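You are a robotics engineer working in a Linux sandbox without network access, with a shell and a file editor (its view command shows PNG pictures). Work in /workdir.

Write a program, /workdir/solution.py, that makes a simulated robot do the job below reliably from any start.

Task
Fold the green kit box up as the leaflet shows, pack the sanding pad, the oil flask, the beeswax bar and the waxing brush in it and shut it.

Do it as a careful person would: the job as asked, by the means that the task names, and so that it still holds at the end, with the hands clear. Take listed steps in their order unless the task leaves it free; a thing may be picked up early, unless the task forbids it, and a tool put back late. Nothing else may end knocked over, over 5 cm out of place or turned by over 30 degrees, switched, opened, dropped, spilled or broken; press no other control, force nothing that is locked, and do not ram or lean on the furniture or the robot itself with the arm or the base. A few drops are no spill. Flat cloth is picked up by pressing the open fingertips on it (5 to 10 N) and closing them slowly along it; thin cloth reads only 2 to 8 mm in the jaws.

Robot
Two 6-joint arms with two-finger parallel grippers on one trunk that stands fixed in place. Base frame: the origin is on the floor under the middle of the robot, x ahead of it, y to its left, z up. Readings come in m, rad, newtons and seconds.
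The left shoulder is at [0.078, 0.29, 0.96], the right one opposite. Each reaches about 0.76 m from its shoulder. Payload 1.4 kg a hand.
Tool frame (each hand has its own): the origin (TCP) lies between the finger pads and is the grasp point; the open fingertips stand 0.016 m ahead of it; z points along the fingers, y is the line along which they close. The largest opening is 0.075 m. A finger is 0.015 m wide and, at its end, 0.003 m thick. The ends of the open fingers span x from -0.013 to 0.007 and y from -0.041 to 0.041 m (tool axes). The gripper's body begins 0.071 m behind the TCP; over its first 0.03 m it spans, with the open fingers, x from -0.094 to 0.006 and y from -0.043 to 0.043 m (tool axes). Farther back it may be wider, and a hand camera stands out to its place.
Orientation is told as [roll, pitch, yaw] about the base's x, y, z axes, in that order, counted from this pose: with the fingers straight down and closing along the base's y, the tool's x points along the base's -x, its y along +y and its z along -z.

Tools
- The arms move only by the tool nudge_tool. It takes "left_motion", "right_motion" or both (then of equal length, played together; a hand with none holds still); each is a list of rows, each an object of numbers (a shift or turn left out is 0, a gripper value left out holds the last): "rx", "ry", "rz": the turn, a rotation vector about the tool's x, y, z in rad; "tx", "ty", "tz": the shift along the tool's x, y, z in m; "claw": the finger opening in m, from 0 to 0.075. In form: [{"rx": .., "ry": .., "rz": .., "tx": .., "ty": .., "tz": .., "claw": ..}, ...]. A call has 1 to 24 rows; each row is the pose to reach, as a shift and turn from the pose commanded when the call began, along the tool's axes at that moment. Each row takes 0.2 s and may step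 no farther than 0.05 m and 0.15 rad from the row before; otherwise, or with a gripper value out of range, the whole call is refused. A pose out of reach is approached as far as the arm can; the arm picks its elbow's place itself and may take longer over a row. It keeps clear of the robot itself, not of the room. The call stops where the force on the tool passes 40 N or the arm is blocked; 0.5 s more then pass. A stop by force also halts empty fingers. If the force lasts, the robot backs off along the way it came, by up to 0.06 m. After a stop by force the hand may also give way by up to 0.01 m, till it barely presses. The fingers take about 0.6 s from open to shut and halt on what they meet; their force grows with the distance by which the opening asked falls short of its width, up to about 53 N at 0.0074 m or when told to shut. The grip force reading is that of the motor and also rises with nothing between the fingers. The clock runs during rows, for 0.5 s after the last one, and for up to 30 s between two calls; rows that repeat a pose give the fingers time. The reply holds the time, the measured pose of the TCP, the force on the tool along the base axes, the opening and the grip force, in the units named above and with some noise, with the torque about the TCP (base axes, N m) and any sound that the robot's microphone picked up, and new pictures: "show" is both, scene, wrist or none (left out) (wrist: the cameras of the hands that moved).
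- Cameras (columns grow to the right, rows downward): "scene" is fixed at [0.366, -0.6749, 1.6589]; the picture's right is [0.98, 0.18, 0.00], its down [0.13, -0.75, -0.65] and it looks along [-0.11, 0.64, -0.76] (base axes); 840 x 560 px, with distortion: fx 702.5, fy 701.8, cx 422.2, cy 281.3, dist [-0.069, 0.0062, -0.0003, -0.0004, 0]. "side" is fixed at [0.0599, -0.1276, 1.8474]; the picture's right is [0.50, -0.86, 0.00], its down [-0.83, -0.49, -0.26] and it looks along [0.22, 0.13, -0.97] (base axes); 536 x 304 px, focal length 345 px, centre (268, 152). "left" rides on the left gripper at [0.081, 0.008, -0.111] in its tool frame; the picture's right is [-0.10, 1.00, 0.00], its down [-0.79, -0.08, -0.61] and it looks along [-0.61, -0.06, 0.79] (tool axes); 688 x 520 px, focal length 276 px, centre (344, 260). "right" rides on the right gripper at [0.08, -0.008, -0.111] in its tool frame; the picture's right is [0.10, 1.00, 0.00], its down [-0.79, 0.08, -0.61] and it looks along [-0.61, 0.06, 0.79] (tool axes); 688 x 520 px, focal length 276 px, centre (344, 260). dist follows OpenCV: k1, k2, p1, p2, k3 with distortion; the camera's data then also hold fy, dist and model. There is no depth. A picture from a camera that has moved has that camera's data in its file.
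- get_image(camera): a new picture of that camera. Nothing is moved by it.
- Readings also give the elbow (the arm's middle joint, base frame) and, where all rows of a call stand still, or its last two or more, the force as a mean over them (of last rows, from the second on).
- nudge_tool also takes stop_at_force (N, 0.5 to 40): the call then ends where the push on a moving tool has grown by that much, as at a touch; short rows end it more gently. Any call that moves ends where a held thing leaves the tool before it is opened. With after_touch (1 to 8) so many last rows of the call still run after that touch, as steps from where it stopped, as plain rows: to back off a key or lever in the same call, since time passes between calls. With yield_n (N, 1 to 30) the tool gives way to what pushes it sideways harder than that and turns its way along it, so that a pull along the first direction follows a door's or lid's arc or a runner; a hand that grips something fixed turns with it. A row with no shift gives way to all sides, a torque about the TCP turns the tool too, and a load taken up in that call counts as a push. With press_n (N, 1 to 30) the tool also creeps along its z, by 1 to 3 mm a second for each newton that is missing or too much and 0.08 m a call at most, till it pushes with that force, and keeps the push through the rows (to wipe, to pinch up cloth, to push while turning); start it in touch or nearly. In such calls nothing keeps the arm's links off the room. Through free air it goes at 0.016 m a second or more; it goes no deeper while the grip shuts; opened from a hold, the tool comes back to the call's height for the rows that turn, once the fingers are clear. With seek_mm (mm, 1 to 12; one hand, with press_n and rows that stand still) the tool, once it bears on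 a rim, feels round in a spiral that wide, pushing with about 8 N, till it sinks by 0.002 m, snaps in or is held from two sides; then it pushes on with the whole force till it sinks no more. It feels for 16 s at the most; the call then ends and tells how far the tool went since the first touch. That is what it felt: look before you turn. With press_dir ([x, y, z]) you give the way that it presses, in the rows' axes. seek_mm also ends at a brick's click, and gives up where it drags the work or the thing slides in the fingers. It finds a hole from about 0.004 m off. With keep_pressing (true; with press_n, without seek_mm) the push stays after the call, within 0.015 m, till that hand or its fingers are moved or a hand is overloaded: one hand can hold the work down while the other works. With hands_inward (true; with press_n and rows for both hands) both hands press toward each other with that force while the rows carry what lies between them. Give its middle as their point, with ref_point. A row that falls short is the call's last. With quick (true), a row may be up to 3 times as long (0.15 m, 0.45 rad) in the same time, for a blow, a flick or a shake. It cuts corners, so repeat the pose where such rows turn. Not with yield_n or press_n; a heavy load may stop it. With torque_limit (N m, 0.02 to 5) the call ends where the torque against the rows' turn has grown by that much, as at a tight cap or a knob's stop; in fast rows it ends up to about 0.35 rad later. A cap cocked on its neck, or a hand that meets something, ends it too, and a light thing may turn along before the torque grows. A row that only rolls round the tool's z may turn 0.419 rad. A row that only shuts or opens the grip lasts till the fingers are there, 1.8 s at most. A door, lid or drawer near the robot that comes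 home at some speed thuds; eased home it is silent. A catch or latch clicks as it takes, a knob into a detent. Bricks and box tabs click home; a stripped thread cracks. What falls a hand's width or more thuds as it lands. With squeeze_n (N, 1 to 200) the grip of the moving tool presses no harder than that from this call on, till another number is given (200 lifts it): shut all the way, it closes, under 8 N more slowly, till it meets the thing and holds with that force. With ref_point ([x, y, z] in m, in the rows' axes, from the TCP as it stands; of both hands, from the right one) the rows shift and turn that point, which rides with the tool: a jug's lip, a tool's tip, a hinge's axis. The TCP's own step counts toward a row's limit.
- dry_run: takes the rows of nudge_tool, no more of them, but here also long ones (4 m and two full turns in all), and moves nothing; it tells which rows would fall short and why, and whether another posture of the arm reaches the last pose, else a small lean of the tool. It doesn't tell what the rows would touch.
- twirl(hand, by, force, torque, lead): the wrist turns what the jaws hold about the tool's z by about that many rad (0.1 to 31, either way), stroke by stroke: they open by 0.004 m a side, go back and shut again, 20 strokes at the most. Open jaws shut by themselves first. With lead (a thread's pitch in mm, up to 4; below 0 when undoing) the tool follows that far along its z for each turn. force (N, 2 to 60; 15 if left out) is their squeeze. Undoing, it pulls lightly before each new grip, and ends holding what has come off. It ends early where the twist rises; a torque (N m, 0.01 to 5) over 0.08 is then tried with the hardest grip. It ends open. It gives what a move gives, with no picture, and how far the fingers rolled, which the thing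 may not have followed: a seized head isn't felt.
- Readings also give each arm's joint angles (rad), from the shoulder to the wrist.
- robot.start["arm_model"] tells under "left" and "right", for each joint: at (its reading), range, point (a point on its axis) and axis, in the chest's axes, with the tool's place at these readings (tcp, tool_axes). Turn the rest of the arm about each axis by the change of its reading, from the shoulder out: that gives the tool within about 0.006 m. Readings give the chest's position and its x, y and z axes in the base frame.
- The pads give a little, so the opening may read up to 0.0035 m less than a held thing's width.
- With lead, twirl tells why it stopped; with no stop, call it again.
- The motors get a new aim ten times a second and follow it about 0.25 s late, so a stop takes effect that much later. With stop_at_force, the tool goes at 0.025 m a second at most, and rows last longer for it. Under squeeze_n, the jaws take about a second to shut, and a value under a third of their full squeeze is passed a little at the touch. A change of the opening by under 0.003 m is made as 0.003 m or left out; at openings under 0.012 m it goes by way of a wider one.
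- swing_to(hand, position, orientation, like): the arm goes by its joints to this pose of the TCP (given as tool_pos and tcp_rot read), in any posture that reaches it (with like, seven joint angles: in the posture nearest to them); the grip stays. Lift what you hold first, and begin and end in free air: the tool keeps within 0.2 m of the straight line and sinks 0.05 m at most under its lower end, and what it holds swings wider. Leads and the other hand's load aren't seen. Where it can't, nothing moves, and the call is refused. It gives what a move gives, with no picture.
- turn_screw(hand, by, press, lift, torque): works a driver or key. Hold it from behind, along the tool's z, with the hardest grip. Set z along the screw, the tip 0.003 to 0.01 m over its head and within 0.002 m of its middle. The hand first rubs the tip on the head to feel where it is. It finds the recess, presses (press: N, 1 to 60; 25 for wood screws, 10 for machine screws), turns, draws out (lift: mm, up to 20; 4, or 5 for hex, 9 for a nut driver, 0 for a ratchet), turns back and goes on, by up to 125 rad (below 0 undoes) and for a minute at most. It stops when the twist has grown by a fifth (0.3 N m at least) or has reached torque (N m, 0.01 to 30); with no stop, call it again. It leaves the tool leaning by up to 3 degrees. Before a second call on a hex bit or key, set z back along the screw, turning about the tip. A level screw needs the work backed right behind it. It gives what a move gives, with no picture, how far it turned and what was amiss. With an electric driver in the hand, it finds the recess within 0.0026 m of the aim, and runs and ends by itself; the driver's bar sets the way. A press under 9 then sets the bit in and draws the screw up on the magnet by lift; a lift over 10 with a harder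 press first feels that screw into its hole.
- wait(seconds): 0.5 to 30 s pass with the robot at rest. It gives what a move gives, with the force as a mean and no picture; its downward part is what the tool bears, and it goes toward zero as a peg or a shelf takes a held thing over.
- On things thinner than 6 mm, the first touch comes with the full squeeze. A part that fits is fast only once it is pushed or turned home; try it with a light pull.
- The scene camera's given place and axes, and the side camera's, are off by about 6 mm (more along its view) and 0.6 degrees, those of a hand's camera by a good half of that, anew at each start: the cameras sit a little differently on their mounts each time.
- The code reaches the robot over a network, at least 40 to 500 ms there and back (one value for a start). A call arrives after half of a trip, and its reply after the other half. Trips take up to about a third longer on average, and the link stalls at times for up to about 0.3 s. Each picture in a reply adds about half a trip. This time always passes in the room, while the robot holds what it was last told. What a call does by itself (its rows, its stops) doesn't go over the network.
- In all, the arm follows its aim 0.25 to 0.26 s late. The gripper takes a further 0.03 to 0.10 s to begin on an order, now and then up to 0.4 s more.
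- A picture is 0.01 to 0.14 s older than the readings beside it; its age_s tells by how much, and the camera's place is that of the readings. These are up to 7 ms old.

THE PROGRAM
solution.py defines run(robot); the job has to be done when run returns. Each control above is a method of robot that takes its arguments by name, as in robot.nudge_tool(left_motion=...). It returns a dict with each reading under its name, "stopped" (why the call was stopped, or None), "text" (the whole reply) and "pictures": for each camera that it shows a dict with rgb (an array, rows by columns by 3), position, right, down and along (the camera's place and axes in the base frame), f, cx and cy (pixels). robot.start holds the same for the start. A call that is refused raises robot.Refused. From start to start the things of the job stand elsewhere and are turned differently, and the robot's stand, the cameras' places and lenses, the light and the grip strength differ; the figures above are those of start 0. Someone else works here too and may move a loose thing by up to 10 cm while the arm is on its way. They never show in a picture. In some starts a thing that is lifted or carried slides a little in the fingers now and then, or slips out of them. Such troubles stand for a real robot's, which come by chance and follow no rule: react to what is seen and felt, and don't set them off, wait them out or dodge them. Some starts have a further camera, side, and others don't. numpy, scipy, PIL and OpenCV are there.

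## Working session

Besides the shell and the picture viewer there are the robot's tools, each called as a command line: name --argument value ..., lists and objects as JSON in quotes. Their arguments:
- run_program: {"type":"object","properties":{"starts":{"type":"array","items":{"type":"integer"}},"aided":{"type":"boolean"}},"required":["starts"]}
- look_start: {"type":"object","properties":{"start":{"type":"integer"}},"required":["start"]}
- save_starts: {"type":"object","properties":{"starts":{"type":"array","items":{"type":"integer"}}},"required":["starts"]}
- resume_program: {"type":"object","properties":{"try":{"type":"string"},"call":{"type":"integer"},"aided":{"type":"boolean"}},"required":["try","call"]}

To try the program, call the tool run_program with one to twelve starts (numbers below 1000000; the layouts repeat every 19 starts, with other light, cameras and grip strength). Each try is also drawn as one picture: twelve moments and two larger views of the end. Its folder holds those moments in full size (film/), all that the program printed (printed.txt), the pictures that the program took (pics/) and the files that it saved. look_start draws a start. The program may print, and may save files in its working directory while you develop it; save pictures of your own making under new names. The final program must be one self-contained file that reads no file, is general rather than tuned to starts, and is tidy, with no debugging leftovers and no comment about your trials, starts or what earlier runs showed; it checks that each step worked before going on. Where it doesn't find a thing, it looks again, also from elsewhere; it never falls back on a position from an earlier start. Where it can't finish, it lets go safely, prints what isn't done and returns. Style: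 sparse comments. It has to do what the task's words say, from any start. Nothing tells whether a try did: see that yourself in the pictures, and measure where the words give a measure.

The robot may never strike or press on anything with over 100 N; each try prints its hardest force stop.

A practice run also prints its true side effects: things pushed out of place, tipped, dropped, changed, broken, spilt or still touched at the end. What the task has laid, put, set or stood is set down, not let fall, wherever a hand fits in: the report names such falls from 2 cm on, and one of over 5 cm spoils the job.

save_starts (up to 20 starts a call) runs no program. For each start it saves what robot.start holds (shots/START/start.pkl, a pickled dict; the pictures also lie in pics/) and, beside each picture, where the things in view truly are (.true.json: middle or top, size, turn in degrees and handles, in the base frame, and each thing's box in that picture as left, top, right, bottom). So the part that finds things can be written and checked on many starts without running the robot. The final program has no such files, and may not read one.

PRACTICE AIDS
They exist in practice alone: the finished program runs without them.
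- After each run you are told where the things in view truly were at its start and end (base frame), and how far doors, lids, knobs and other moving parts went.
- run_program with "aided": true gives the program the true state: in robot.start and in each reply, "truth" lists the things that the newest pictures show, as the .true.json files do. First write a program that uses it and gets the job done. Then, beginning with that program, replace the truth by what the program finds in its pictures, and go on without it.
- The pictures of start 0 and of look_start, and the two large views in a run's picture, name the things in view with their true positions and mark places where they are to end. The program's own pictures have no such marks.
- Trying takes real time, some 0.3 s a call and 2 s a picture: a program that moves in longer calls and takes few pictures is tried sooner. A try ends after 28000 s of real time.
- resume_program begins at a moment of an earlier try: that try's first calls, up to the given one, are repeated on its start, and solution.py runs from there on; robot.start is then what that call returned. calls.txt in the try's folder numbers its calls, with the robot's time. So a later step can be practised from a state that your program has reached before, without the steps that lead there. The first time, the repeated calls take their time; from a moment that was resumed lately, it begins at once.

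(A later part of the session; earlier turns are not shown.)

```bash
cd /workdir; cat src/rig.py
```

```text
# ---------------------------------------------------------------- moving
HOPELESS = 60


class Trouble(Exception):
    pass


class Setback(Trouble):
    pass


class Step:
    """A pose of the hand, with its opening, the force that it pushes with, and the box as it then stands.

    Where the work can give way in one direction only, that is its normal, and load is the force expected along it.
    The fingers may touch the work for the exempt length from their tips; the rest should keep some more room if spare is given.
    """

    def __init__(self, T, claw=None, push=np.zeros(3), point=(0, 0, TIP_Z), box=None, normal=None, load=0.0, exempt=0.05, spare=0.0):
        self.T, self.claw, self.push, self.point, self.box = T, claw, push, point, box
        self.normal, self.load, self.exempt, self.spare = normal, load, exempt, spare


def tip_of(T):
    return apply(T, (0, 0, TIP_Z))


def stand_gap(spheres):
    return gaps_to_block(spheres[:-5], np.eye(4), (-0.3, -0.5, 0), (0.15, 0.5, 0.89)).min() - 0.026


def other(hand):
    return HANDS[hand == 'left']


class Rig:
    def __init__(self, robot):
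        self.robot, self.reply = robot, robot.start
        self.arms = {hand: Arm(hand, robot.start) for hand in HANDS}
        self.sight = Sight(self.arms, robot.start['pictures'])
        self.leaflet = frame(p=(2, 0, 0))
        self.span = self.carrying = self.wanted = None
        self.items = {}
        self.clicks = 0
        self.holder = self.holding = self.held = None
        self.worker, self.tries = 'right', 0
        self.dice = np.random.default_rng(0)

    def note(self, reply):
        self.reply = reply
        for arm in self.arms.values():
            arm.read(reply)
        self.clicks += reply['text'].count('click')

    @property
    def box(self):
        return self.sight.box

    def pictures(self, *cameras):
        out = []
        for name in cameras:
            if name in HANDS or name in self.sight.mounts:
                data = self.robot.get_image(camera=name)['pictures'][name]
                if name in HANDS:
                    self.arms[name].q = ik(name, cam_pose(data) @ inv(self.arms[name].mount))[0]
                out.append(self.sight.prepare(name, data))
                if name in HANDS and name != self.holder:
                    self.sight.drift(name)
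                    self.sight.see_fingers(out[-1])
        return out

    def look(self, *cameras):
        """Brings the estimate up to date; False if the box isn't seen where it should be."""
        return max(self.sight.fit(picture) for picture in self.pictures(*cameras)) > 0.6

    def send(self, paths, rest=0, again=3, **options):
        """Plays the steps of one or both hands; after a harmless stop it takes them up again."""
        if not all(self.arms[hand].reaches(step.T) for hand, path in paths.items() for step in path):
            raise Setback('a pose is out of reach')
        rows, origins, first = [], [], {hand: self.arms[hand].cmd for hand in paths}
        last = first
        for i in range(max(map(len, paths.values())) + rest):
            steps = {hand: path[min(i, len(path) - 1)] for hand, path in paths.items()}
            goal = {hand: self.arms[hand].command(step) for hand, step in steps.items()}
            parts = max(len(line(last[hand], goal[hand], 0.048, 0.145)) for hand in paths)
            rows += [{hand: (between(last[hand], goal[hand], (j + 1) / parts), steps[hand].claw) for hand in paths} for j in range(parts)]
            last, origins = goal, origins + [i] * parts
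        for k in range(0, len(rows), 24):
            motions = {hand + '_motion': self.arms[hand].rows([row[hand] for row in rows[k:k + 24]]) for hand in paths}
            try:
                reply = self.robot.nudge_tool(**motions, **options)
            except self.robot.Refused as why:
                for arm in self.arms.values():
                    arm.resync(self.reply)
                raise Setback(why)
            self.note(reply)
            if reply['stopped']:
                for arm in self.arms.values():
                    arm.resync(reply)
                stop = re.search(r'row (\d+) \((\w+) hand\): (the held thing left)?', reply['stopped'])
                if not (again and stop and (stop[3] and not self.carrying or stop[2] == self.holder and again > 2)):
                    self.holder = None
                    raise Setback(reply['stopped'])
                if self.holder and self.holder not in paths:
                    self.send({self.holder: [self.holding]}, again=0)
                done = origins[min(k + int(stop[1]), len(rows)) - 1]
                return self.send({hand: path[done:] or path[-1:] for hand, path in paths.items()}, max(rest, 1), again - 1, **options)
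            short = re.search(r'(\w+) hand out of reach.*?row (\d+).*?short by ([\d.]+) m and ([\d.]+) rad', reply['text'])
            if short:
                end, by = k + int(short[2]) - 1, float(short[3]) + 0.2 * float(short[4])
                for hand in paths:
                    A, B = rows[end - 1][hand][0] if end else first[hand], rows[end][hand][0]
                    whole = np.linalg.norm(B[:3, 3] - A[:3, 3]) + 0.2 * np.linalg.norm(logm(A[:3, :3].T @ B[:3, :3]))
                    self.arms[hand].cmd = between(B, A, min(1.0, by / (whole + 1e-9)) * (hand == short[1]))
                if by > 0.03 or not again or short[1] == self.holder:
                    raise Setback(f'the {short[1]} hand fell short of a pose')
                self.reset(short[1])
                left = {hand: path[origins[end] + 1:] for hand, path in paths.items() if path[origins[end] + 1:]}
                return left and self.send(left, rest, again - 1, **options)
        for hand in paths:
            if np.linalg.norm(tip_of(self.arms[hand].pose) - tip_of(self.arms[hand].goal)) > 0.04:
                raise Setback(f'the {hand} hand did not go where it was told')

    def reset(self, hand):
        """Gives the arm's aim anew, as a pose in the room."""
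        position, turned = self.reply[hand + '_tool_pos'], self.reply[hand + '_tcp_rot']
        try:
            reply = self.robot.swing_to(hand=hand, position=list(position), orientation=list(turned), like=list(self.reply[hand + '_joint angles']))
        except self.robot.Refused:
            return
        for name in HANDS if reply['stopped'] else [hand]:
            self.arms[name].resync(reply if reply['stopped'] else self.reply)
        self.note(reply)

    def withdraw(self, hand, by=0.04, claw=None):
        """Draws the hand up and back."""
        T = self.arms[hand].goal
        way = unit(EZ - T[:3, 2])
        self.send({hand: [Step(self.raised(hand, shifted(T, d * way), 0), claw) for d in np.arange(1, 4) * by / 3]})

    def rise(self, hand):
        """Lets go and lifts the hand straight up."""
        arm, self.carrying = self.arms[hand], None
        with suppress(Setback):
            self.send({hand: [Step(arm.goal, max(0.03, arm.width + 0.012))]}, rest=2, squeeze_n=200)
            self.ease(hand, [Step(self.raised(hand, arm.goal, height)) for height in (0.02, 0.04, 0.06, 0.08)], rows=2)
        self.reset(hand)

    def clear(self):
        """Takes both hands away from the work, whatever they were at."""
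        order = sorted(HANDS, key=lambda hand: hand == self.holder)
        self.holder, self.carrying, self.wanted, self.sight.tipped = None, None, None, False
        for hand in order:
            arm = self.arms[hand]
            arm.bias, arm.fade, arm.aim = np.zeros(6), np.zeros(6), arm.q
            with suppress(Setback):
                self.send({hand: [Step(arm.goal, arm.width + 0.012 if arm.width > 0.002 else None)]}, rest=2, squeeze_n=200)
                self.withdraw(hand, 0.06)
        for hand in order:
            for _ in range(3):
                with suppress(Setback):
                    self.reset(hand)
                    self.travel(hand, home_pose(hand))
                    break

    def move(self, hand, T, claw=None, step=0.03, **options):
        self.send({hand: [Step(P, claw) for P in line(self.arms[hand].goal, T, step)]}, **options)

    def follow(self, hand, steps, limit=14.0, gain=0.7, patience=0):
        """Goes step by step against a load, making up for what the soft joints fall short. With patience, a step that lags is repeated harder."""
        arm = self.arms[hand]
        free, extra = arm.bias, 0.0
        for step in steps:
            aim = apply(step.T, step.point)
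            way = unit(aim - apply(arm.goal, step.point) + 1e-9) if step.normal is None else step.normal
            for left in range(patience, -1, -1):
                if step.normal is not None:
                    force = np.clip(0.7 * step.load + extra, 0, limit)
                    arm.bias = free + arm.yielding(arm.q, force * way, step.point)
                self.send({hand: [step]})
                self.trace(hand, step)
                behind, give = (aim - apply(arm.pose, step.point)) @ way, arm.yielding(arm.q, way, step.point)
                more = gain * behind / (give ** 2 @ STIFFNESS)
                again = left and behind > 0.004
                boost = max(0.0, 0.8 - more) if again else 0.0
                if step.normal is None:
                    arm.bias = arm.bias + boost * give
                    again = arm.make_up(gain, limit) and again
                else:
                    extra, again = force - 0.7 * step.load + more + boost, again and force < limit
                if not again:
                    break

    def trace(self, hand, step):
        pass

    def ease(self, hand, steps, rows=5, **options):
        """Goes through the steps while giving up what follow has made up."""
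        arm = self.arms[hand]
        arm.fade = arm.bias / rows
        self.send({hand: steps}, max(0, rows - len(steps)), **options)
        arm.bias, arm.fade = np.zeros(6), np.zeros(6)

    # ------------------------------------------------------------ choosing how to hold the hand
    def spheres(self, hand):
        """Where the arm is, and where it is told to be."""
        arm = self.arms[hand]
        return arm_spheres(hand, arm.pose, arm.width, arm.q), arm_spheres(hand, arm.cmd, arm.width, ik(hand, arm.cmd)[0])

    def step_spheres(self, hand, step, q):
        arm = self.arms[hand]
        width = arm.width if step.claw is None else step.claw
        real, force = arm_spheres(hand, step.T, width, q), step.push + (0 if step.normal is None else step.load * step.normal)
        if not force.any():
            return real, real, 0.0
        offsets = arm.yielding(q, force, step.point)
        overload = arm.overload(q, offsets)
        aim = q + offsets / max(1.0, overload)
        beyond = np.maximum(np.maximum(Q_LOW - aim, aim - Q_HIGH), 0).max()
        return real, arm_spheres(hand, fk(hand, aim), width, aim), (max(0, overload - 0.8) / 0.25) ** 2 + (beyond / 0.05) ** 2

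    def swept(self, hand, steps):
        real, told, _ = zip(*(self.step_spheres(hand, step, self.arms[hand].joints_for(step.T)[0]) for step in steps))
        return np.vstack(real), np.vstack(told)

    def reach_cost(self, hand, T):
        q, short = self.arms[hand].joints_for(T)
        over = np.maximum(np.maximum(Q_LOW - q, q - Q_HIGH) + rad(12), 0) / rad(6)
        return (over ** 4).sum() + (max(0, short + 0.04) / 0.018) ** 4, q

    def room_cost(self, hand, step, q, rival, free=False):
        """How near the arm comes to the furniture, the work, the other arm and its own strength; free: the fingertips count too."""
        S, told, strain = self.step_spheres(hand, step, q)
        box = step.box or self.box
        want = np.clip(0.2 * SETBACK - 0.006, 0.015 if free else -1, 0.025)
        near = (SETBACK > step.exempt) | free
        gaps = {'table': (S[:, 2] - S[:, 3] - TABLE - want)[near],
                'leaflet': gaps_to_block(S, self.leaflet, (0, -0.2, 0), (0.05, 0.23, 0.31)) - np.maximum(want, 0.004),
                'stand': 2 * min(stand_gap(S), stand_gap(told) - 0.004),
                'box': (box.gaps(S) - want * 0.7 - step.spare)[near],
                'items': self.item_gaps(S) - np.maximum(want * 0.7, 0.002) - step.spare / 2}
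        if rival:
            gaps['arm'] = min(gaps_between(S, rival[0]).min() - 0.016, gaps_between(told, rival[1]).min() - 0.026)
        if free and self.carrying and self.carrying[0] == hand:
            load = np.c_[apply(step.T, self.carrying[1]), np.full(len(self.carrying[1]), 0.015)]
            gaps['load'] = np.minimum(box.gaps(load), self.item_gaps(load)) - step.spare
        self.tight = {name: np.min(gap) for name, gap in gaps.items()}
        return strain + sum((max(0, -gap) / 0.006) ** 3 for gap in self.tight.values())

    def item_gaps(self, spheres):
        return np.min([np.ones(len(spheres))] + [gaps_to_block(spheres, F, ITEMS[name].low, ITEMS[name].high)
                                                 for name, F in self.items.items() if name != self.wanted], 0)

    def cost(self, hand, steps, rival, ceiling=np.inf, free=False):
        reach = [self.reach_cost(hand, step.T) for step in steps]
        worst = max(c for c, _ in reach) + sum(np.abs(a[1] - b[1]).max() > 2.5 for a, b in zip(reach, reach[1:])) * 100
        room = 0.0
        for step, (_, q) in zip(steps, reach):
            if worst + room >= ceiling:
                break
            room = max(room, self.room_cost(hand, step, q, rival, free))
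        return worst + room

    def choose(self, hand, options, steps_of, rival=None, ceiling=HOPELESS, free=False):
        """Of (dislike, option) pairs, the option whose steps are best in reach and clear, and its cost."""
        best, pick = ceiling, None
        for dislike, option in sorted(options, key=lambda pair: pair[0]):
            if dislike >= best:
                break
            cost = dislike + self.cost(hand, steps_of(option), rival, best - dislike, free)
            if cost < best:
                best, pick = cost, option
        return pick, best

    # ------------------------------------------------------------ through free air
    def joint_path(self, hand, poses):
        arm = self.arms[hand]
        qs = [arm.joints_for(T)[0] for T in poses]
        out = []
        for a, b in zip(qs, qs[1:]):
            count = int(np.abs(b - a).max() / 0.055) + 1
            out += [arm.true_pose(a + (b - a) * (i + 1) / count, np.zeros(6)) for i in range(count)]
        return out

    def raised(self, hand, T, height):
        """The pose lifted till the fingertips are that high over the table, drawn in as far as the reach needs."""
        T = shifted(T, EZ * max(0, TABLE + height - apply(T, (0, 0, TIP_Z))[2]))
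        inward = unit((BASES[hand] - T[:3, 3]) * [1, 1, 0])
        for _ in range(12):
            q, short = self.arms[hand].joints_for(T)
            if short < -0.01:
                break
            T = shifted(T, 0.01 * inward)
        return self.arms[hand].true_pose(np.clip(q, Q_LOW + 0.04, Q_HIGH - 0.04), np.zeros(6))

    def route(self, hand, T, claw):
        """The clearest of some ways to the pose: out from where the hand is, over, and in."""
        arm, rival = self.arms[hand], self.spheres(other(hand))
        here, best = arm.goal, (np.inf, None)
        ways = [(height * 8 + 0.7 * by_home + 6 * (out + into), height, by_home, out, into)
                for height, by_home, out, into in product((0.08, 0.11, 0.145, 0.18, 0.23, 0.28), (0, 1, 2), (0, 0.05), (0, 0.05))]
        for dislike, height, by_home, out, into in sorted(ways):
            if dislike >= best[0] or best[0] < 3:
                break
            start, end = here @ frame(p=-out * EZ), T @ frame(p=-into * EZ)
            top, over = self.raised(hand, start, height), self.raised(hand, end, height)
            via = [self.raised(hand, home_pose(hand), height)] * (by_home == 2) + [self.raised(hand, between(top, over, 0.5) @ frame(p=-0.1 * EZ), height)] * (by_home == 1)
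            legs = [self.joint_path(hand, poses) for poses in ([here] + line(here, start, 0.015) + line(start, top, 0.015), [top] + via + [over],
                                                               [over] + line(over, end, 0.015) + line(end, T, 0.015))]
            legs = [[Step(P, claw if i else None) for P in leg] for i, leg in enumerate(legs)]
            cost = dislike
            for step in legs[1] + legs[0] + legs[2]:
                away = min(np.linalg.norm(tip_of(step.T) - tip_of(P)) for P in (here, T))
                step.spare = np.interp(away, (0.045, 0.1), (0, 0.016))
                room = self.room_cost(hand, step, arm.joints_for(step.T)[0], rival, away > 0.045) * (1 if away > 0.045 else 0.3)
                cost = max(cost, dislike + room + 1000 * (not arm.reaches(step.T)))
                if cost >= best[0]:
                    break
            else:
                best = cost, legs
        return best

    def park(self, hand):
        if np.linalg.norm(self.arms[hand].goal - home_pose(hand)) > 0.05:
            self.travel(hand, home_pose(hand))

    def travel(self, hand, T, claw=None):
        self.travel_cost, legs = self.route(hand, T, claw)
        steps = [Step(self.arms[hand].goal)]
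        for leg, gap in zip(legs, (0.018, 0.03, 0.015)):
            for step in leg:
                if len(line(steps[-1].T, step.T, gap, 3.3 * gap)) > 1:
                    steps.append(step)
            steps.append(leg[-1])
        self.send({hand: steps[1:] + [Step(T, claw)]})


def home_pose(hand):
    return frame(DOWN, (0.32, 0.41 if hand == 'left' else -0.38, TABLE + 0.19))
```

```bash
cd /workdir; cat src/fold.py
```

```text
# ---------------------------------------------------------------- folding
CREASE = 1.2  # N m that a metre of crease resists with


def ears_of(name):
    return [ear for ear in NAMES if PANELS[ear].parent == name and ear.endswith('ear')]


def resistance(name, angle, rest):
    """The moment of a crease that is bent on from where it rests. A side's ears come down on the flat walls and must bend too."""
    return CREASE * PANELS[name].width * (np.clip((angle - rest) / (12 + 0.9 * rest), 0, 1) + name.endswith('side') * np.interp(angle, (130, 145), (0, 1)))


def hand_axes(F, tilt, lean, roll):
    """Pointing at a panel that lies flat in F, tilted over its crease and leaning along it; at roll 0 the jaws close across it."""
    return F[:3, :3] @ turn(EY, -tilt) @ turn(EX, -lean) @ turn(EZ, roll) @ tool(-EZ, x=EY)


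def finger_points(claw, side):
    sides = (1, -1) if side == 0 else (side,)
    return np.vstack([(EDGES + [0, claw / 2, 0]) * [1, s, 1] for s in sides])


def against(box, name, R, along, overlap, side=0, back=0.0, flank=True):
    """The pose in which a finger of the shut hand (side 0: both) touches a panel's outer face, its tip that far from the free edge,
    and the place on the panel where it touches. With flank, a panel that has not come upright yet is met by the finger's flank on its edge.
    """
    F, panel = box.frames[name], PANELS[name]
    out, normal = F[:3, 0], F[:3, 2]
    edge = apply(F, (panel.length, along, -CARD / 2))
    if flank and normal[2] > 0:
        tip, away = edge - EZ * min(overlap, edge[2] - TABLE - 0.001), np.cross(F[:3, 1], EZ)
    else:
        tip, away = edge - overlap * out, -normal
    T = at_point(R, tip, (0.002, 0, TIP_Z))
    p = (apply(T, finger_points(0, side)) - edge) @ F[:3, :3]
    depth = p[:, 2] / -(away @ normal)
    reach = p[:, 0] + depth * (away @ out)
    on = (reach < 0.001) & (p[:, 1] + along > panel.low[1]) & (p[:, 1] + along < panel.high[1])
    first = np.argmax(np.where(on, depth, -1 - reach))
    return shifted(T, away * (back + depth[first])), (panel.length + reach[first], along + p[first, 1])


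def pushing(box, name, T, load):
    """A step that pushes a panel on; while that lies low, also toward its crease so that its edge stays on the finger."""
    F = box.frames[name]
    return Step(T, 0.0, -F[:3, 0] * np.interp(F[2, 2], (0.3, 0.8), (0.5, 6.0)) * (load > 0), box=box, normal=F[:3, 2], load=load)


def hold_steps(box, option, force=16.0):
    name, spot, heading, lean, roll = option
    R = turn(EZ, heading) @ turn(EY, lean) @ turn(EZ, roll) @ DOWN
    own = (0.007 if R[2, 0] < 0 else -0.003, 0, TIP_Z)
    return [Step(at_point(R, apply(box.frames[name], (*spot, 0)) + EZ * CARD / 2, own), 0.0, -force * EZ, own)]


def hold_options(hand, box, holds):
    options = []
    for rank, (name, spot) in enumerate(holds):
        way = BASES[hand] - apply(box.frames[name], (*spot, 0))
        home = deg(np.arctan2(way[1], way[0]))
        options += [(0.4 * rank + (swing / 60) ** 2 + ((lean - 38) / 16) ** 2 + (roll % 180 != 0) * 0.3, (name, spot, round(home + swing), lean, roll))
                    for swing, lean, roll in product(range(-80, 81, 20), (15, 28, 38, 46), range(0, 360, 45))]
    return options


def approach(rig, hand, pose_of, claw):
    """Travels to a pose close to the work, looks from there, and makes up for what that shows."""
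    rig.travel(hand, pose_of(), claw)
    rig.sight.loosen(0.002)
    if not rig.look(hand) and not rig.look('scene', 'side'):
        raise Setback('the box is not where it was')
    rig.follow(hand, [Step(pose_of())], limit=3)


def take_hold(rig, hand, hold):
    def step(tipped=False):
        rig.sight.tipped = tipped
        return hold_steps(rig.box, hold)[0]

    approach(rig, hand, lambda: shifted(step().T, 0.012 * EZ), 0.0)
    above, last = step().T, step(hold[0] == 'lid')
    down = [Step(T) for T in line(shifted(above, 0.006 * EZ), last.T, 0.007)]
    rig.ease(hand, down + [Step(last.T, 0.0, last.push * part, last.point) for part in (0.2, 0.5, 0.8, 1, 1)])
    rig.holder, rig.holding, rig.held = hand, last, hold[:2]


def let_go(rig):
    hand, step, tipped = rig.holder, rig.holding, rig.sight.tipped
    rig.holder, rig.sight.tipped = None, False
    if hand:
        rig.send({hand: [Step(step.T, 0.0, step.push * part, step.point) for part in (0.6, 0.3, 0)]})
        rig.withdraw(hand, 0.03 + 0.025 * tipped)


def swept_card(boxes):
    """Points on the edges of the panels that move from box to box, as spheres that may be passed more closely than an arm."""
    pts = [np.zeros((0, 3))]
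    for a, b in zip(boxes, boxes[1:]):
        change = {name: b.angles[name] - angle for name, angle in a.angles.items()}
        moving = [any(abs(change[link]) > 3 for link in lineage(name)) for name in NAMES]
        for t in np.linspace(0, 1, int(sum(map(abs, change.values())) / 8) + 2):
            frames = list(a.folded({name: a.angles[name] + t * by for name, by in change.items()}).frames.values())
            pts += [apply(frames[i], EDGE_AT[EDGE_PANEL == i][::2]) for i in np.flatnonzero(moving)]
    pts = np.vstack(pts)
    return np.c_[pts, np.full(len(pts), -0.005)]


def assign(rig, what, options, steps_of, holds):
    """Chooses which hand does a job and how, and has the other one hold the box down. Each new try varies the choice."""
    rig.sight.tipped = holds[0][0] == 'lid'
    box, plans = rig.box, []
    options = [(dislike + rig.tries * rig.dice.random(), option) for dislike, option in options]
    if rig.holder and rig.held in holds:
        hand = other(rig.holder)
        option, cost = rig.choose(hand, options, steps_of, rig.spheres(rig.holder))
        if option is not None and gaps_between(rig.spheres(rig.holder)[0], swept_card([step.box for step in steps_of(option)])).min() > 0.012:
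            plans.append((cost - 3, hand, option, None))
    for hand in HANDS:
        option, cost = rig.choose(hand, options, steps_of, None, min([HOPELESS] + [plan[0] for plan in plans]))
        if option is None:
            continue
        helper, card = other(hand), swept_card([step.box for step in steps_of(option)])
        real, told = rig.swept(hand, steps_of(option))
        hold, _ = rig.choose(helper, hold_options(helper, box, holds), lambda o: hold_steps(box, o), (np.vstack([real, card]), told), 400)
        if hold is None:
            continue
        steps = hold_steps(box, hold)
        option, cost = rig.choose(hand, options, steps_of, rig.swept(helper, steps))
        if option is not None:
            plans.append((cost + rig.cost(helper, steps, (card, told[-1:])) + 0.4 * holds.index(hold[:2]), hand, option, hold))
    if not plans:
        raise Trouble(f'no way to {what}')
    cost, hand, option, hold = min(plans, key=lambda plan: plan[0])
    if hold:
        rig.sight.tipped = bool(rig.holder) and rig.held[0] == 'lid'
        let_go(rig)
        if gaps_between(rig.spheres(hand)[0], rig.swept(other(hand), hold_steps(box, hold))[0]).min() < 0.08:
            rig.travel(hand, home_pose(hand))
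        take_hold(rig, other(hand), hold)
    rig.worker = hand
    rig.planned(hand, what, (option, hold), cost, lambda _: steps_of(option))
    return hand, option


def peel(rig, names, places, holds, squeeze=8.0):
    """Lifts a low panel's edge: one fingertip rests on the card inside the crease, the other pinches the edge up."""
    length = sum(PANELS[name].length for name in names)
    rest = sum(rig.box.angles[name] for name in names)

    def grip(option, angle, inside=min(0.016, 0.069 - length), pin=None):
        along, lean, roll, _ = option
        H = rig.box.crease(names[0])
        span = np.array([inside + length * np.cos(rad(angle)) + 0.005 * (angle == 0), length * np.sin(rad(angle))])
        R = hand_axes(H, deg(np.arctan2(span[1], span[0])) - 3, lean, roll)
        width = min(OPEN, np.linalg.norm(span))
        own = np.array([0.007 if R[2, 0] < -0.02 else -0.003, np.sign(-R[:, 1] @ H[:3, 0]) * width / 2, TIP_Z])
        pin = apply(H, (-inside, along, CARD / 2)) if pin is None else pin
        point = own * [1, np.interp(angle, (0, 6), (0.3, 1)), 1] + R[2] * span[1]
        push = -EZ * np.interp(angle, (25, 45), (14, 11.5)) - H[:3, 0] * np.interp(angle, (0, 50), (6, 4.8))
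        return Step(at_point(R, pin, own), width, push, point, rig.box.folded({name: (rest + angle) / len(names) for name in names})), own

    options = [(i * 0.2 + (lean / 15) ** 2 + ((50 - top) / 12) ** 2, (along, lean, roll, top))
               for (i, along), lean, roll, top in product(enumerate(places), (0, 8, -8, 15, -15, 22, -22, 29, -29, 38, -38), (0, 180), (50, 43, 36, 29))]
    hand, option = assign(rig, 'lift the ' + names[-1], options, lambda o: [grip(o, angle)[0] for angle in (0, o[-1])], holds)
    arm, top = rig.arms[hand], option[-1]
    approach(rig, hand, lambda: shifted(grip(option, 0)[0].T, (0.012 + length * np.sin(rad(rest))) * EZ), grip(option, 0)[0].claw)
    start, own = grip(option, 0)
    rig.follow(hand, [Step(shifted(start.T, z * EZ)) for z in (0.005, 0.003)], limit=3)
    rig.send({hand: [Step(start.T, None, -down * EZ, start.point) for down in (2, 5.5, 10, 14)] + [start]}, rest=1)
    rig.trace(hand, start)
    rig.send({hand: [Step(start.T, 0.0, start.push, start.point)]}, squeeze_n=squeeze)
    rig.trace(hand, start)
    pin = apply(arm.pose, own * [1, arm.width / start.claw, 1])
    pin[2] = TABLE + CARD
    inside = max(0.0, arm.width - length + 0.002)
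    for angles in np.array_split(np.linspace(0, top, top // 3)[1:], 2):
        steps = [grip(option, angle, inside, pin)[0] for angle in angles]
        rig.send({hand: [Step(step.T, None, step.push, step.point) for step in steps]})
        rig.trace(hand, steps[-1])
        if arm.width < length - 0.012:
            break
    last = steps[-1]
    rig.send({hand: [Step(last.T, OPEN, -8 * EZ, own)] * 2}, squeeze_n=200)
    rig.ease(hand, [Step(last.T, None, -4 * EZ, own), Step(last.T), Step(shifted(last.T, 0.015 * EZ))])
    rig.sight.expect({names[-1]: kept_angle(rest + angles[-1] - 4)}, 6)


def overhang(R, F):
    """How far the shut fingers' flank that faces the crease hangs over."""
    p = finger_points(0, 0) @ R.T
    low, high = p[p[:, 2] < p[:, 2].min() + 0.005], p[p[:, 2] < p[:, 2].min() + 0.025]
    return deg(np.arctan2((low @ F[:3, 0]).min() - (high @ F[:3, 0]).min(), 0.02))


def fold_over(rig, name, top, places, holds):
    """Pushes a raised panel over with the shut fingers, then lets it spring back to what it keeps."""
    panel = PANELS[name]
    rig.sight.tipped = holds[0][0] == 'lid'
    H, rest = rig.box.crease(name), rig.box.angles[name]
    deep = 0.3 * panel.length
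    first = min(deep, panel.length * np.sin(rad(rest)) - 0.001)

    def push(option, angle, back=0.0):
        along, tilt, lean, roll = option
        now = rig.box.folded({name: angle})
        overlap = np.interp(angle, (55, 90), (first, deep))
        T, (out, _) = against(now, name, hand_axes(H, tilt, lean, roll), along, overlap, back=back)
        return pushing(now, name, T, (back <= 0) * resistance(name, angle + 1, rest) / max(out, panel.length - overlap))

    def press(angle, share=1.0):
        step = push(option, angle)
        return Step(step.T, 0.0, share * step.load * step.normal, box=step.box)

    hang = {pose: overhang(hand_axes(H, *pose), H) for pose in product((-25, -15, -5, 5, 15, 25), (0, 15, -15, 30, -30, 42, -42), range(0, 360, 45))}
    options = [(i * 0.2 + (max(0, h + 5) / 12) ** 2 + (pose[0] / 30) ** 2 + (pose[1] / 30) ** 2 + (pose[2] % 90 != 0) * 0.3, (along, *pose))
               for i, along in enumerate(places) for pose, h in hang.items() if h < 45]
    hand, option = assign(rig, 'fold the ' + name, options, lambda o: [push(o, rest, 0.011), push(o, 80), push(o, top)], holds)
    approach(rig, hand, lambda: shifted(push(option, rest, 0.011).T, 0.008 * EZ), 0.0)
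    rig.follow(hand, [Step(push(option, rest, back).T) for back in (0.01, 0.008, 0.003)], limit=3)
    angles, free = np.linspace(rest, top, int((top - rest) / 9) + 2), rig.arms[hand].bias
    rig.follow(hand, [push(option, angle) for angle in angles[angles < 85]], patience=3)
    rig.arms[hand].bias = free
    rig.follow(hand, [press(angle, 0.85) for angle in np.r_[angles[angles >= 85], top]], 8, patience=2)
    kept = kept_angle(min(top, 150) if ears_of(name) else top)
    rig.ease(hand, [press(angle, max(0, 0.6 - i / 10)) for i, angle in enumerate(np.linspace(top, kept - 10, 12))] + [push(option, kept - 10, 0.006)], rows=8)
    rig.sight.expect({name: kept, **dict.fromkeys(ears_of(name), -10)}, 6)
    rig.withdraw(hand)


def fold_ear(rig, name, holds, top=163, loose=0.0048):
    """Takes the ear loosely between the jaws and turns it in, far past square and back."""
    rest, upward, side = rig.box.angles[name], np.sign(rig.box.crease(name)[2, 1]), PANELS[name].parent

    def held(option, angle, claw=loose, lift=0.0, pull=0.0, upright=0.0):
        out, toward, lean, aslant, more, ahead, flip = option
        now, askew = rig.box.folded({name: angle, side: rig.box.angles[side] + upright}), max(0, ahead - angle + rest)
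        F = now.frames[name]
        axes, point = (F @ bend(askew))[:3, :3], apply(F, (out, 0.002 * upward, 0))
        way = lean * unit((point - BASES[toward]) * [1, 1, 0]) @ axes
        across = np.clip(way[2], -aslant, aslant)
        axes = axes @ turn(EZ, upward * (way[0] + more)) @ turn(EX, -upward * across)
        T = at_point(tool(-upward * axes[:, 1], y=flip * axes[:, 2]), point, (0.002, 0, TIP_Z + lift))
        return Step(T, claw + 0.025 * np.sin(rad(askew + abs(across))), pull * resistance(name, angle, rest) / out * F[:3, 2], box=now)

    leans = [(HANDS[0], 0, 0)] + list(product(HANDS, (14, 24, 33), (0, 10)))
    options = [((lean / 20) ** 2 + (aslant / 5) ** 2 + (more / 16) ** 2 + (ahead / 16) ** 2 + (0.047 - out) * 100, (out, toward, lean, aslant, more, ahead, flip))
               for out, (toward, lean, aslant), more, ahead, flip in product((0.047, 0.04), leans, (0, 12, -12), (0, 15, 30), (1, -1))]
    hand, option = assign(rig, 'fold the ' + name, options, lambda o: [held(o, rest, 0.026, 0.025)] + [held(o, a) for a in (rest, 45, 85, 125, top) if a >= rest], holds)
    approach(rig, hand, lambda: held(option, rest, 0.026, 0.03).T, 0.026)
    rest = rig.box.angles[name]
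    rig.follow(hand, [held(option, rest, 0.026, lift) for lift in (0.012, 0)], limit=2)
    rig.send({hand: [held(option, rest)]}, rest=1, squeeze_n=200)
    for angles in np.array_split(np.linspace(rest, top, int((top - rest) / 7) + 5)[1:], 4):
        rig.send({hand: [held(option, angle, pull=0.8) for angle in angles]})
        rig.trace(hand, held(option, angles[-1]))
        rig.arms[hand].make_up(0.6, 2)
    kept = kept_angle(top - 6)
    rig.ease(hand, [held(option, angle) for angle in np.linspace(top, kept, 11)])
    lacking = np.clip(93 - rig.box.angles[side], 0, 11)
    if lacking > 6:
        rig.send({hand: [held(option, kept, 0.0, upright=lacking * part) for part in (0, 0, 0.4, 0.8, 1, 1, 0.6, 0.3)]}, squeeze_n=20)
        rig.trace(hand, held(option, kept))
    rig.send({hand: [held(option, kept, 0.024, lift, upright=0.3 * lacking) for lift in (0, 0, 0, 0.012, 0.03, 0.05)]}, squeeze_n=200)
    rig.sight.expect({name: kept}, 6)
    rig.sight.doubt([side], 3)


SIDES = ('left side', 'right side')
FRONT = ('front wall', 'wall top', 'inner wall')
LOCKED = {'front wall': 90, 'wall top': 85, 'inner wall': 95, 'left side': 89, 'right side': 89, 'left front ear': 90, 'right front ear': 90}
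HEEL = np.array([-0.085, 0, -0.071])


def astride(rig, option, height, claw, down=0.0):
    """The jaws round the end of the double wall, the hand leaning so far that its heel lies on the wall's top."""
    lean, roll = option
    H, box = rig.box.crease('front wall'), rig.box.folded(LOCKED)
    ahead = hand_axes(H, 0, 0, roll)[:, 0]
    T = at_point(tool(-EZ, x=ahead) @ turn(EY, lean), apply(H, (-0.004, 0, height)) + 0.066 * ahead)
    return Step(T, claw, -down * EZ - 2 * H[:3, 0], HEEL, box.folded(dict.fromkeys(FRONT, 0)))


TUNE = dict(hook=68, wall=86, hook2=66, over=0, lim=6, pat=2, flat=8, low=0.7)


def roll_front(rig, holds):
    """Bends the inner wall into a hook, pushes the front wall up by it, and rolls it over the ears."""
    box, rig.clicks = rig.box, 0
    H = box.crease('front wall')
    wall, hook = box.angles['front wall'], box.angles['wall top'] + box.angles['inner wall']
    rest = wall + hook
    first = min(0.012, apply(box.frames['inner wall'], (0.052, 0, -CARD / 2))[2] - TABLE - 0.001)
    U = TUNE
    # the front wall's angle, the wall top's and the inner wall's, and the share of their strength that wall and hook resist with
    path = np.array([(wall, box.angles['wall top'], box.angles['inner wall'], 0, 0)] + [row for row in (
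        (U['flat'] + 2, 16, 24, 0.9, 0.9), (U['flat'], U['hook'] * 0.4, U['hook'] * 0.6, U['low'], 1), (25, U['hook'] * 0.39, U['hook'] * 0.58, 1, 0.95), (U['wall'], U['hook2'] * 0.4, U['hook2'] * 0.6, 1, 0.85),
        (U['wall'] + 1, 30, 70, 0.9, 1.2), (88, 45, 95, 0.9, 1.3), (90, 90, 90, 0.9, 1)) if sum(row[:3]) > rest + 10 and row[0] > wall - 5])

    def state(total):
        row = [np.interp(total, path[:, :3].sum(1), column) for column in path.T]
        return rig.box.folded(dict(zip(FRONT, row))), np.array(row[3:])

    def push(option, total, back=0.0):
        along, tilt, lean, roll, steep, _ = option
        now, shares = state(total)
        R = hand_axes(H, np.interp(total, (40, 70, 90, 145, 185, 225, 270), (tilt, U['over'], U['over'], -steep, -steep, -8, 8)), lean, roll)
        side = np.sign(-R[:, 1] @ H[:3, 0])
        T, (out, _) = against(now, 'inner wall', R, along, np.interp(total, (40, 75), (first, 0.012)), side, back, flank=total < 90)
        claw = np.interp(total, (105, 140), (0, 0.058))
        if total > 145:
            claw = min(0.058, trailing_gap(now, T, side) + np.interp(total, (175, 200), (0.005, 0)))
        touch = apply(now.frames['inner wall'], (out, along, 0))
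        levers = np.array([np.cross(-H[:3, 1], touch - apply(now.frames[name], (x, along, 0))) for name, x in (('front wall', 0), ('wall top', 0.0035))])
        force = np.linalg.lstsq(np.vstack([levers, 0.004 * np.eye(3)]), np.r_[shares * CREASE * 0.18, 0, 0, 0], rcond=None)[0]
        force = force * np.interp(total, (200, 250), (1, 0)) - np.interp(total, (200, 235, 270), (0, 5, 3)) * EZ
        force -= now.frames['front wall'][:3, 0] * max(0, np.interp(total, (60, 90), (6.5, 0)) + force @ now.frames['front wall'][:3, 0]) * (total < 90)
        return Step(T @ frame(p=(0, -side * claw / 2, 0)), claw, force * (back <= 0), (0, side * claw / 2, TIP_Z), now)

    def trailing_gap(now, T, side):
        F = now.frames['front wall']
        p = (apply(T, finger_points(0, -side)) - F[:3, 3]) @ F[:3, :3]
        way = -side * T[:3, 1] @ F[:3, :3]
        gap = (p[:, 2] + CARD / 2) / -way[2]
        reach = p[:, 0] + gap * way[0]
        return max(0.0, gap[reach < max(0.0545, reach.min() + 0.001)].max())

    def steps_of(option):
        rolling = [push(option, rest, 0.015)] + [push(option, total) for total in (80, 144, 180, 220, 266) if total > rest]
        return rolling + [astride(rig, (option[-1], option[3]), 0.01, 0.012, 20)]

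    options = [(((0.055 - along) / 0.02) ** 2 + ((tilt + 15) / 12) ** 2 + (lean / 18) ** 2 + ((28 - steep) / 8) ** 2 + (22 - heel) / 2,
                (along * np.cos(rad(roll)), tilt, lean, roll, steep, heel))
               for along, tilt, lean, roll, steep, heel in product((0.055, 0.04, 0.025), (-15, -5, 5, 15), (0, 12, -12, 24, -24), (0, 180), (28, 20), (22, 19))]
    hand, option = assign(rig, 'fold the front wall', options, steps_of, holds)
    approach(rig, hand, lambda: shifted(push(option, rest, 0.015).T, 0.008 * EZ), push(option, rest).claw)
    rig.follow(hand, [Step(push(option, rest, back).T) for back in (0.014, 0.012, 0.006)], limit=3)
    totals = np.linspace(270, rest, int((270 - rest) / 9) + 2)[::-1]
    rig.follow(hand, [push(option, total) for total in totals], limit=U['lim'], patience=U['pat'])
    rig.send({hand: [Step(push(option, 270).T, 0.0)]}, rest=4, squeeze_n=40)
    rig.trace(hand, push(option, 270))
    rig.mark('rolled')
    if not 0.005 < rig.arms[hand].width < 0.02:
        raise Setback('the front wall has not come between the jaws')
    seat_tabs(rig, hand, (option[-1], option[3]))


def seat_tabs(rig, hand, option):
    """Presses the wall's top down with the heel of the hand while the jaws pinch the tabs into their slots."""
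    arm = rig.arms[hand]

    def pressing(claw, down, rise=0.0):
        return astride(rig, option, apply(inv(rig.box.crease('front wall')), tip_of(arm.pose))[2] + rise, claw, down)

    rig.ease(hand, [Step(arm.pose, 0.022)], rows=3, squeeze_n=200)
    rig.send({hand: [Step(T) for T in line(arm.goal, astride(rig, option, 0.02, 0).T, 0.01, 0.06)]}, rest=1)
    rig.follow(hand, [astride(rig, option, 0.018, 0.016), astride(rig, option, 0.016, 0.012)], limit=4)
    for downs in ((6, 13, 19, 24), (18, 27), (18, 30)):
        for down in downs:
            rig.send({hand: [pressing(0.012, down)]}, rest=1)
            rig.trace(hand, pressing(0.012, down))
        rig.send({hand: [pressing(0.0, down)]}, rest=2)
        rig.trace(hand, pressing(0.0, 24))
        rig.send({hand: [pressing(0.016, down)]}, rest=2)
        rig.trace(hand, pressing(0.016, 24))
        if rig.clicks > 1:
            break
    rig.ease(hand, [pressing(0.03, down) for down in (24, 16, 8, 0)] + [pressing(0.03, 0, 0.01)])
    rig.sight.expect(LOCKED, 1 if rig.clicks > 1 else 4)
    rig.withdraw(hand, 0.05)


def raise_back(rig, holds):
    """Takes the flap between the jaws, stands the back wall up by it, and lays the lid back again."""
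    rest = rig.box.angles['flap']

    def held(option, angle, claw=0.006, pull=0.0):
        along, steep, first, last, end, flip = option
        now = rig.box.folded({'back wall': angle, 'lid': np.interp(angle, (0, 20), (0, 4)), 'flap': np.interp(angle, (0, 10, 30, 90), (steep, steep - 8, 25, end))})
        F = now.frames['flap']
        R = tool(F[:3, :3] @ turn(EZ, np.interp(angle, (20, 85), (first, last))) @ -EX, y=flip * F[:3, 2])
        return Step(at_point(R, apply(F, (0.024, along, 0)), (0.002, 0, TIP_Z)), claw, pull * now.frames['lid'][:3, 0], box=now)

    def under(option, back, lift=0.0):
        R, H = held(option, 0).T[:3, :3], rig.box.crease('flap')
        edge = PANELS['flap'].length * np.cos(rad(rest))
        return Step(at_point(R, apply(H, (edge - 0.014 + back, option[0], 0.003 + lift)), (0.002, -np.sign(R[2, 1]) * 0.015, TIP_Z)), 0.03, box=rig.box)

    options = [((first / 30) ** 2 + ((last - first) / 50) ** 2 + (along / 0.06) ** 2 + ((15 - end) / 30) ** 2 + (steep - 36) / 10, (along, steep, first, last, end, flip))
               for along, steep, first, last, end, flip in product((0, 0.03, -0.03, 0.05, -0.05), (36, 48, 60), (0, 15, -15, 30, -30), range(-60, 61, 20), (15, 0, -15), (1, -1))]
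    hand, option = assign(rig, 'raise the back wall', options, lambda o: [under(o, 0.022), under(o, 0)] + [held(o, angle, pull=3) for angle in (10, 45, 70, 90)], holds)
    approach(rig, hand, lambda: under(option, 0.022, 0.02).T, 0.03)
    rig.follow(hand, [under(option, *place) for place in ((0.022, 0.007), (0.02, 0), (0.01, 0), (0, 0), (0, 0))], limit=3)
    rig.send({hand: [Step(under(option, 0, 0.008).T, 0.014), held(option, 3)]}, rest=1, squeeze_n=200)
    rig.trace(hand, held(option, 3))
    rig.sight.expect({'back wall': 40}, 10)
    for start, end, claw, pull in ((3, 20, 0.006, 0), (20, 60, 0.0, 3), (60, 90, 0.0, 3), (90, 20, 0.006, 0), (20, 0, 0.006, 0)):
        rig.send({hand: [held(option, angle, claw, pull) for angle in np.linspace(start, end, abs(end - start) // 5 + 2)[1:]]}, squeeze_n=200 if claw else 15)
        rig.trace(hand, held(option, end))
    rig.ease(hand, [held(option, angle) for angle in np.linspace(0, 20, 6)])
    rig.send({hand: [Step(held(option, 20).T @ frame(p=-back * EZ), 0.03) for back in (0, 0, 0.015, 0.03, 0.045)]})
    rig.sight.expect({'back wall': 18, 'lid': 0, 'flap': max(rest, kept_angle(option[1]))}, 4)
```

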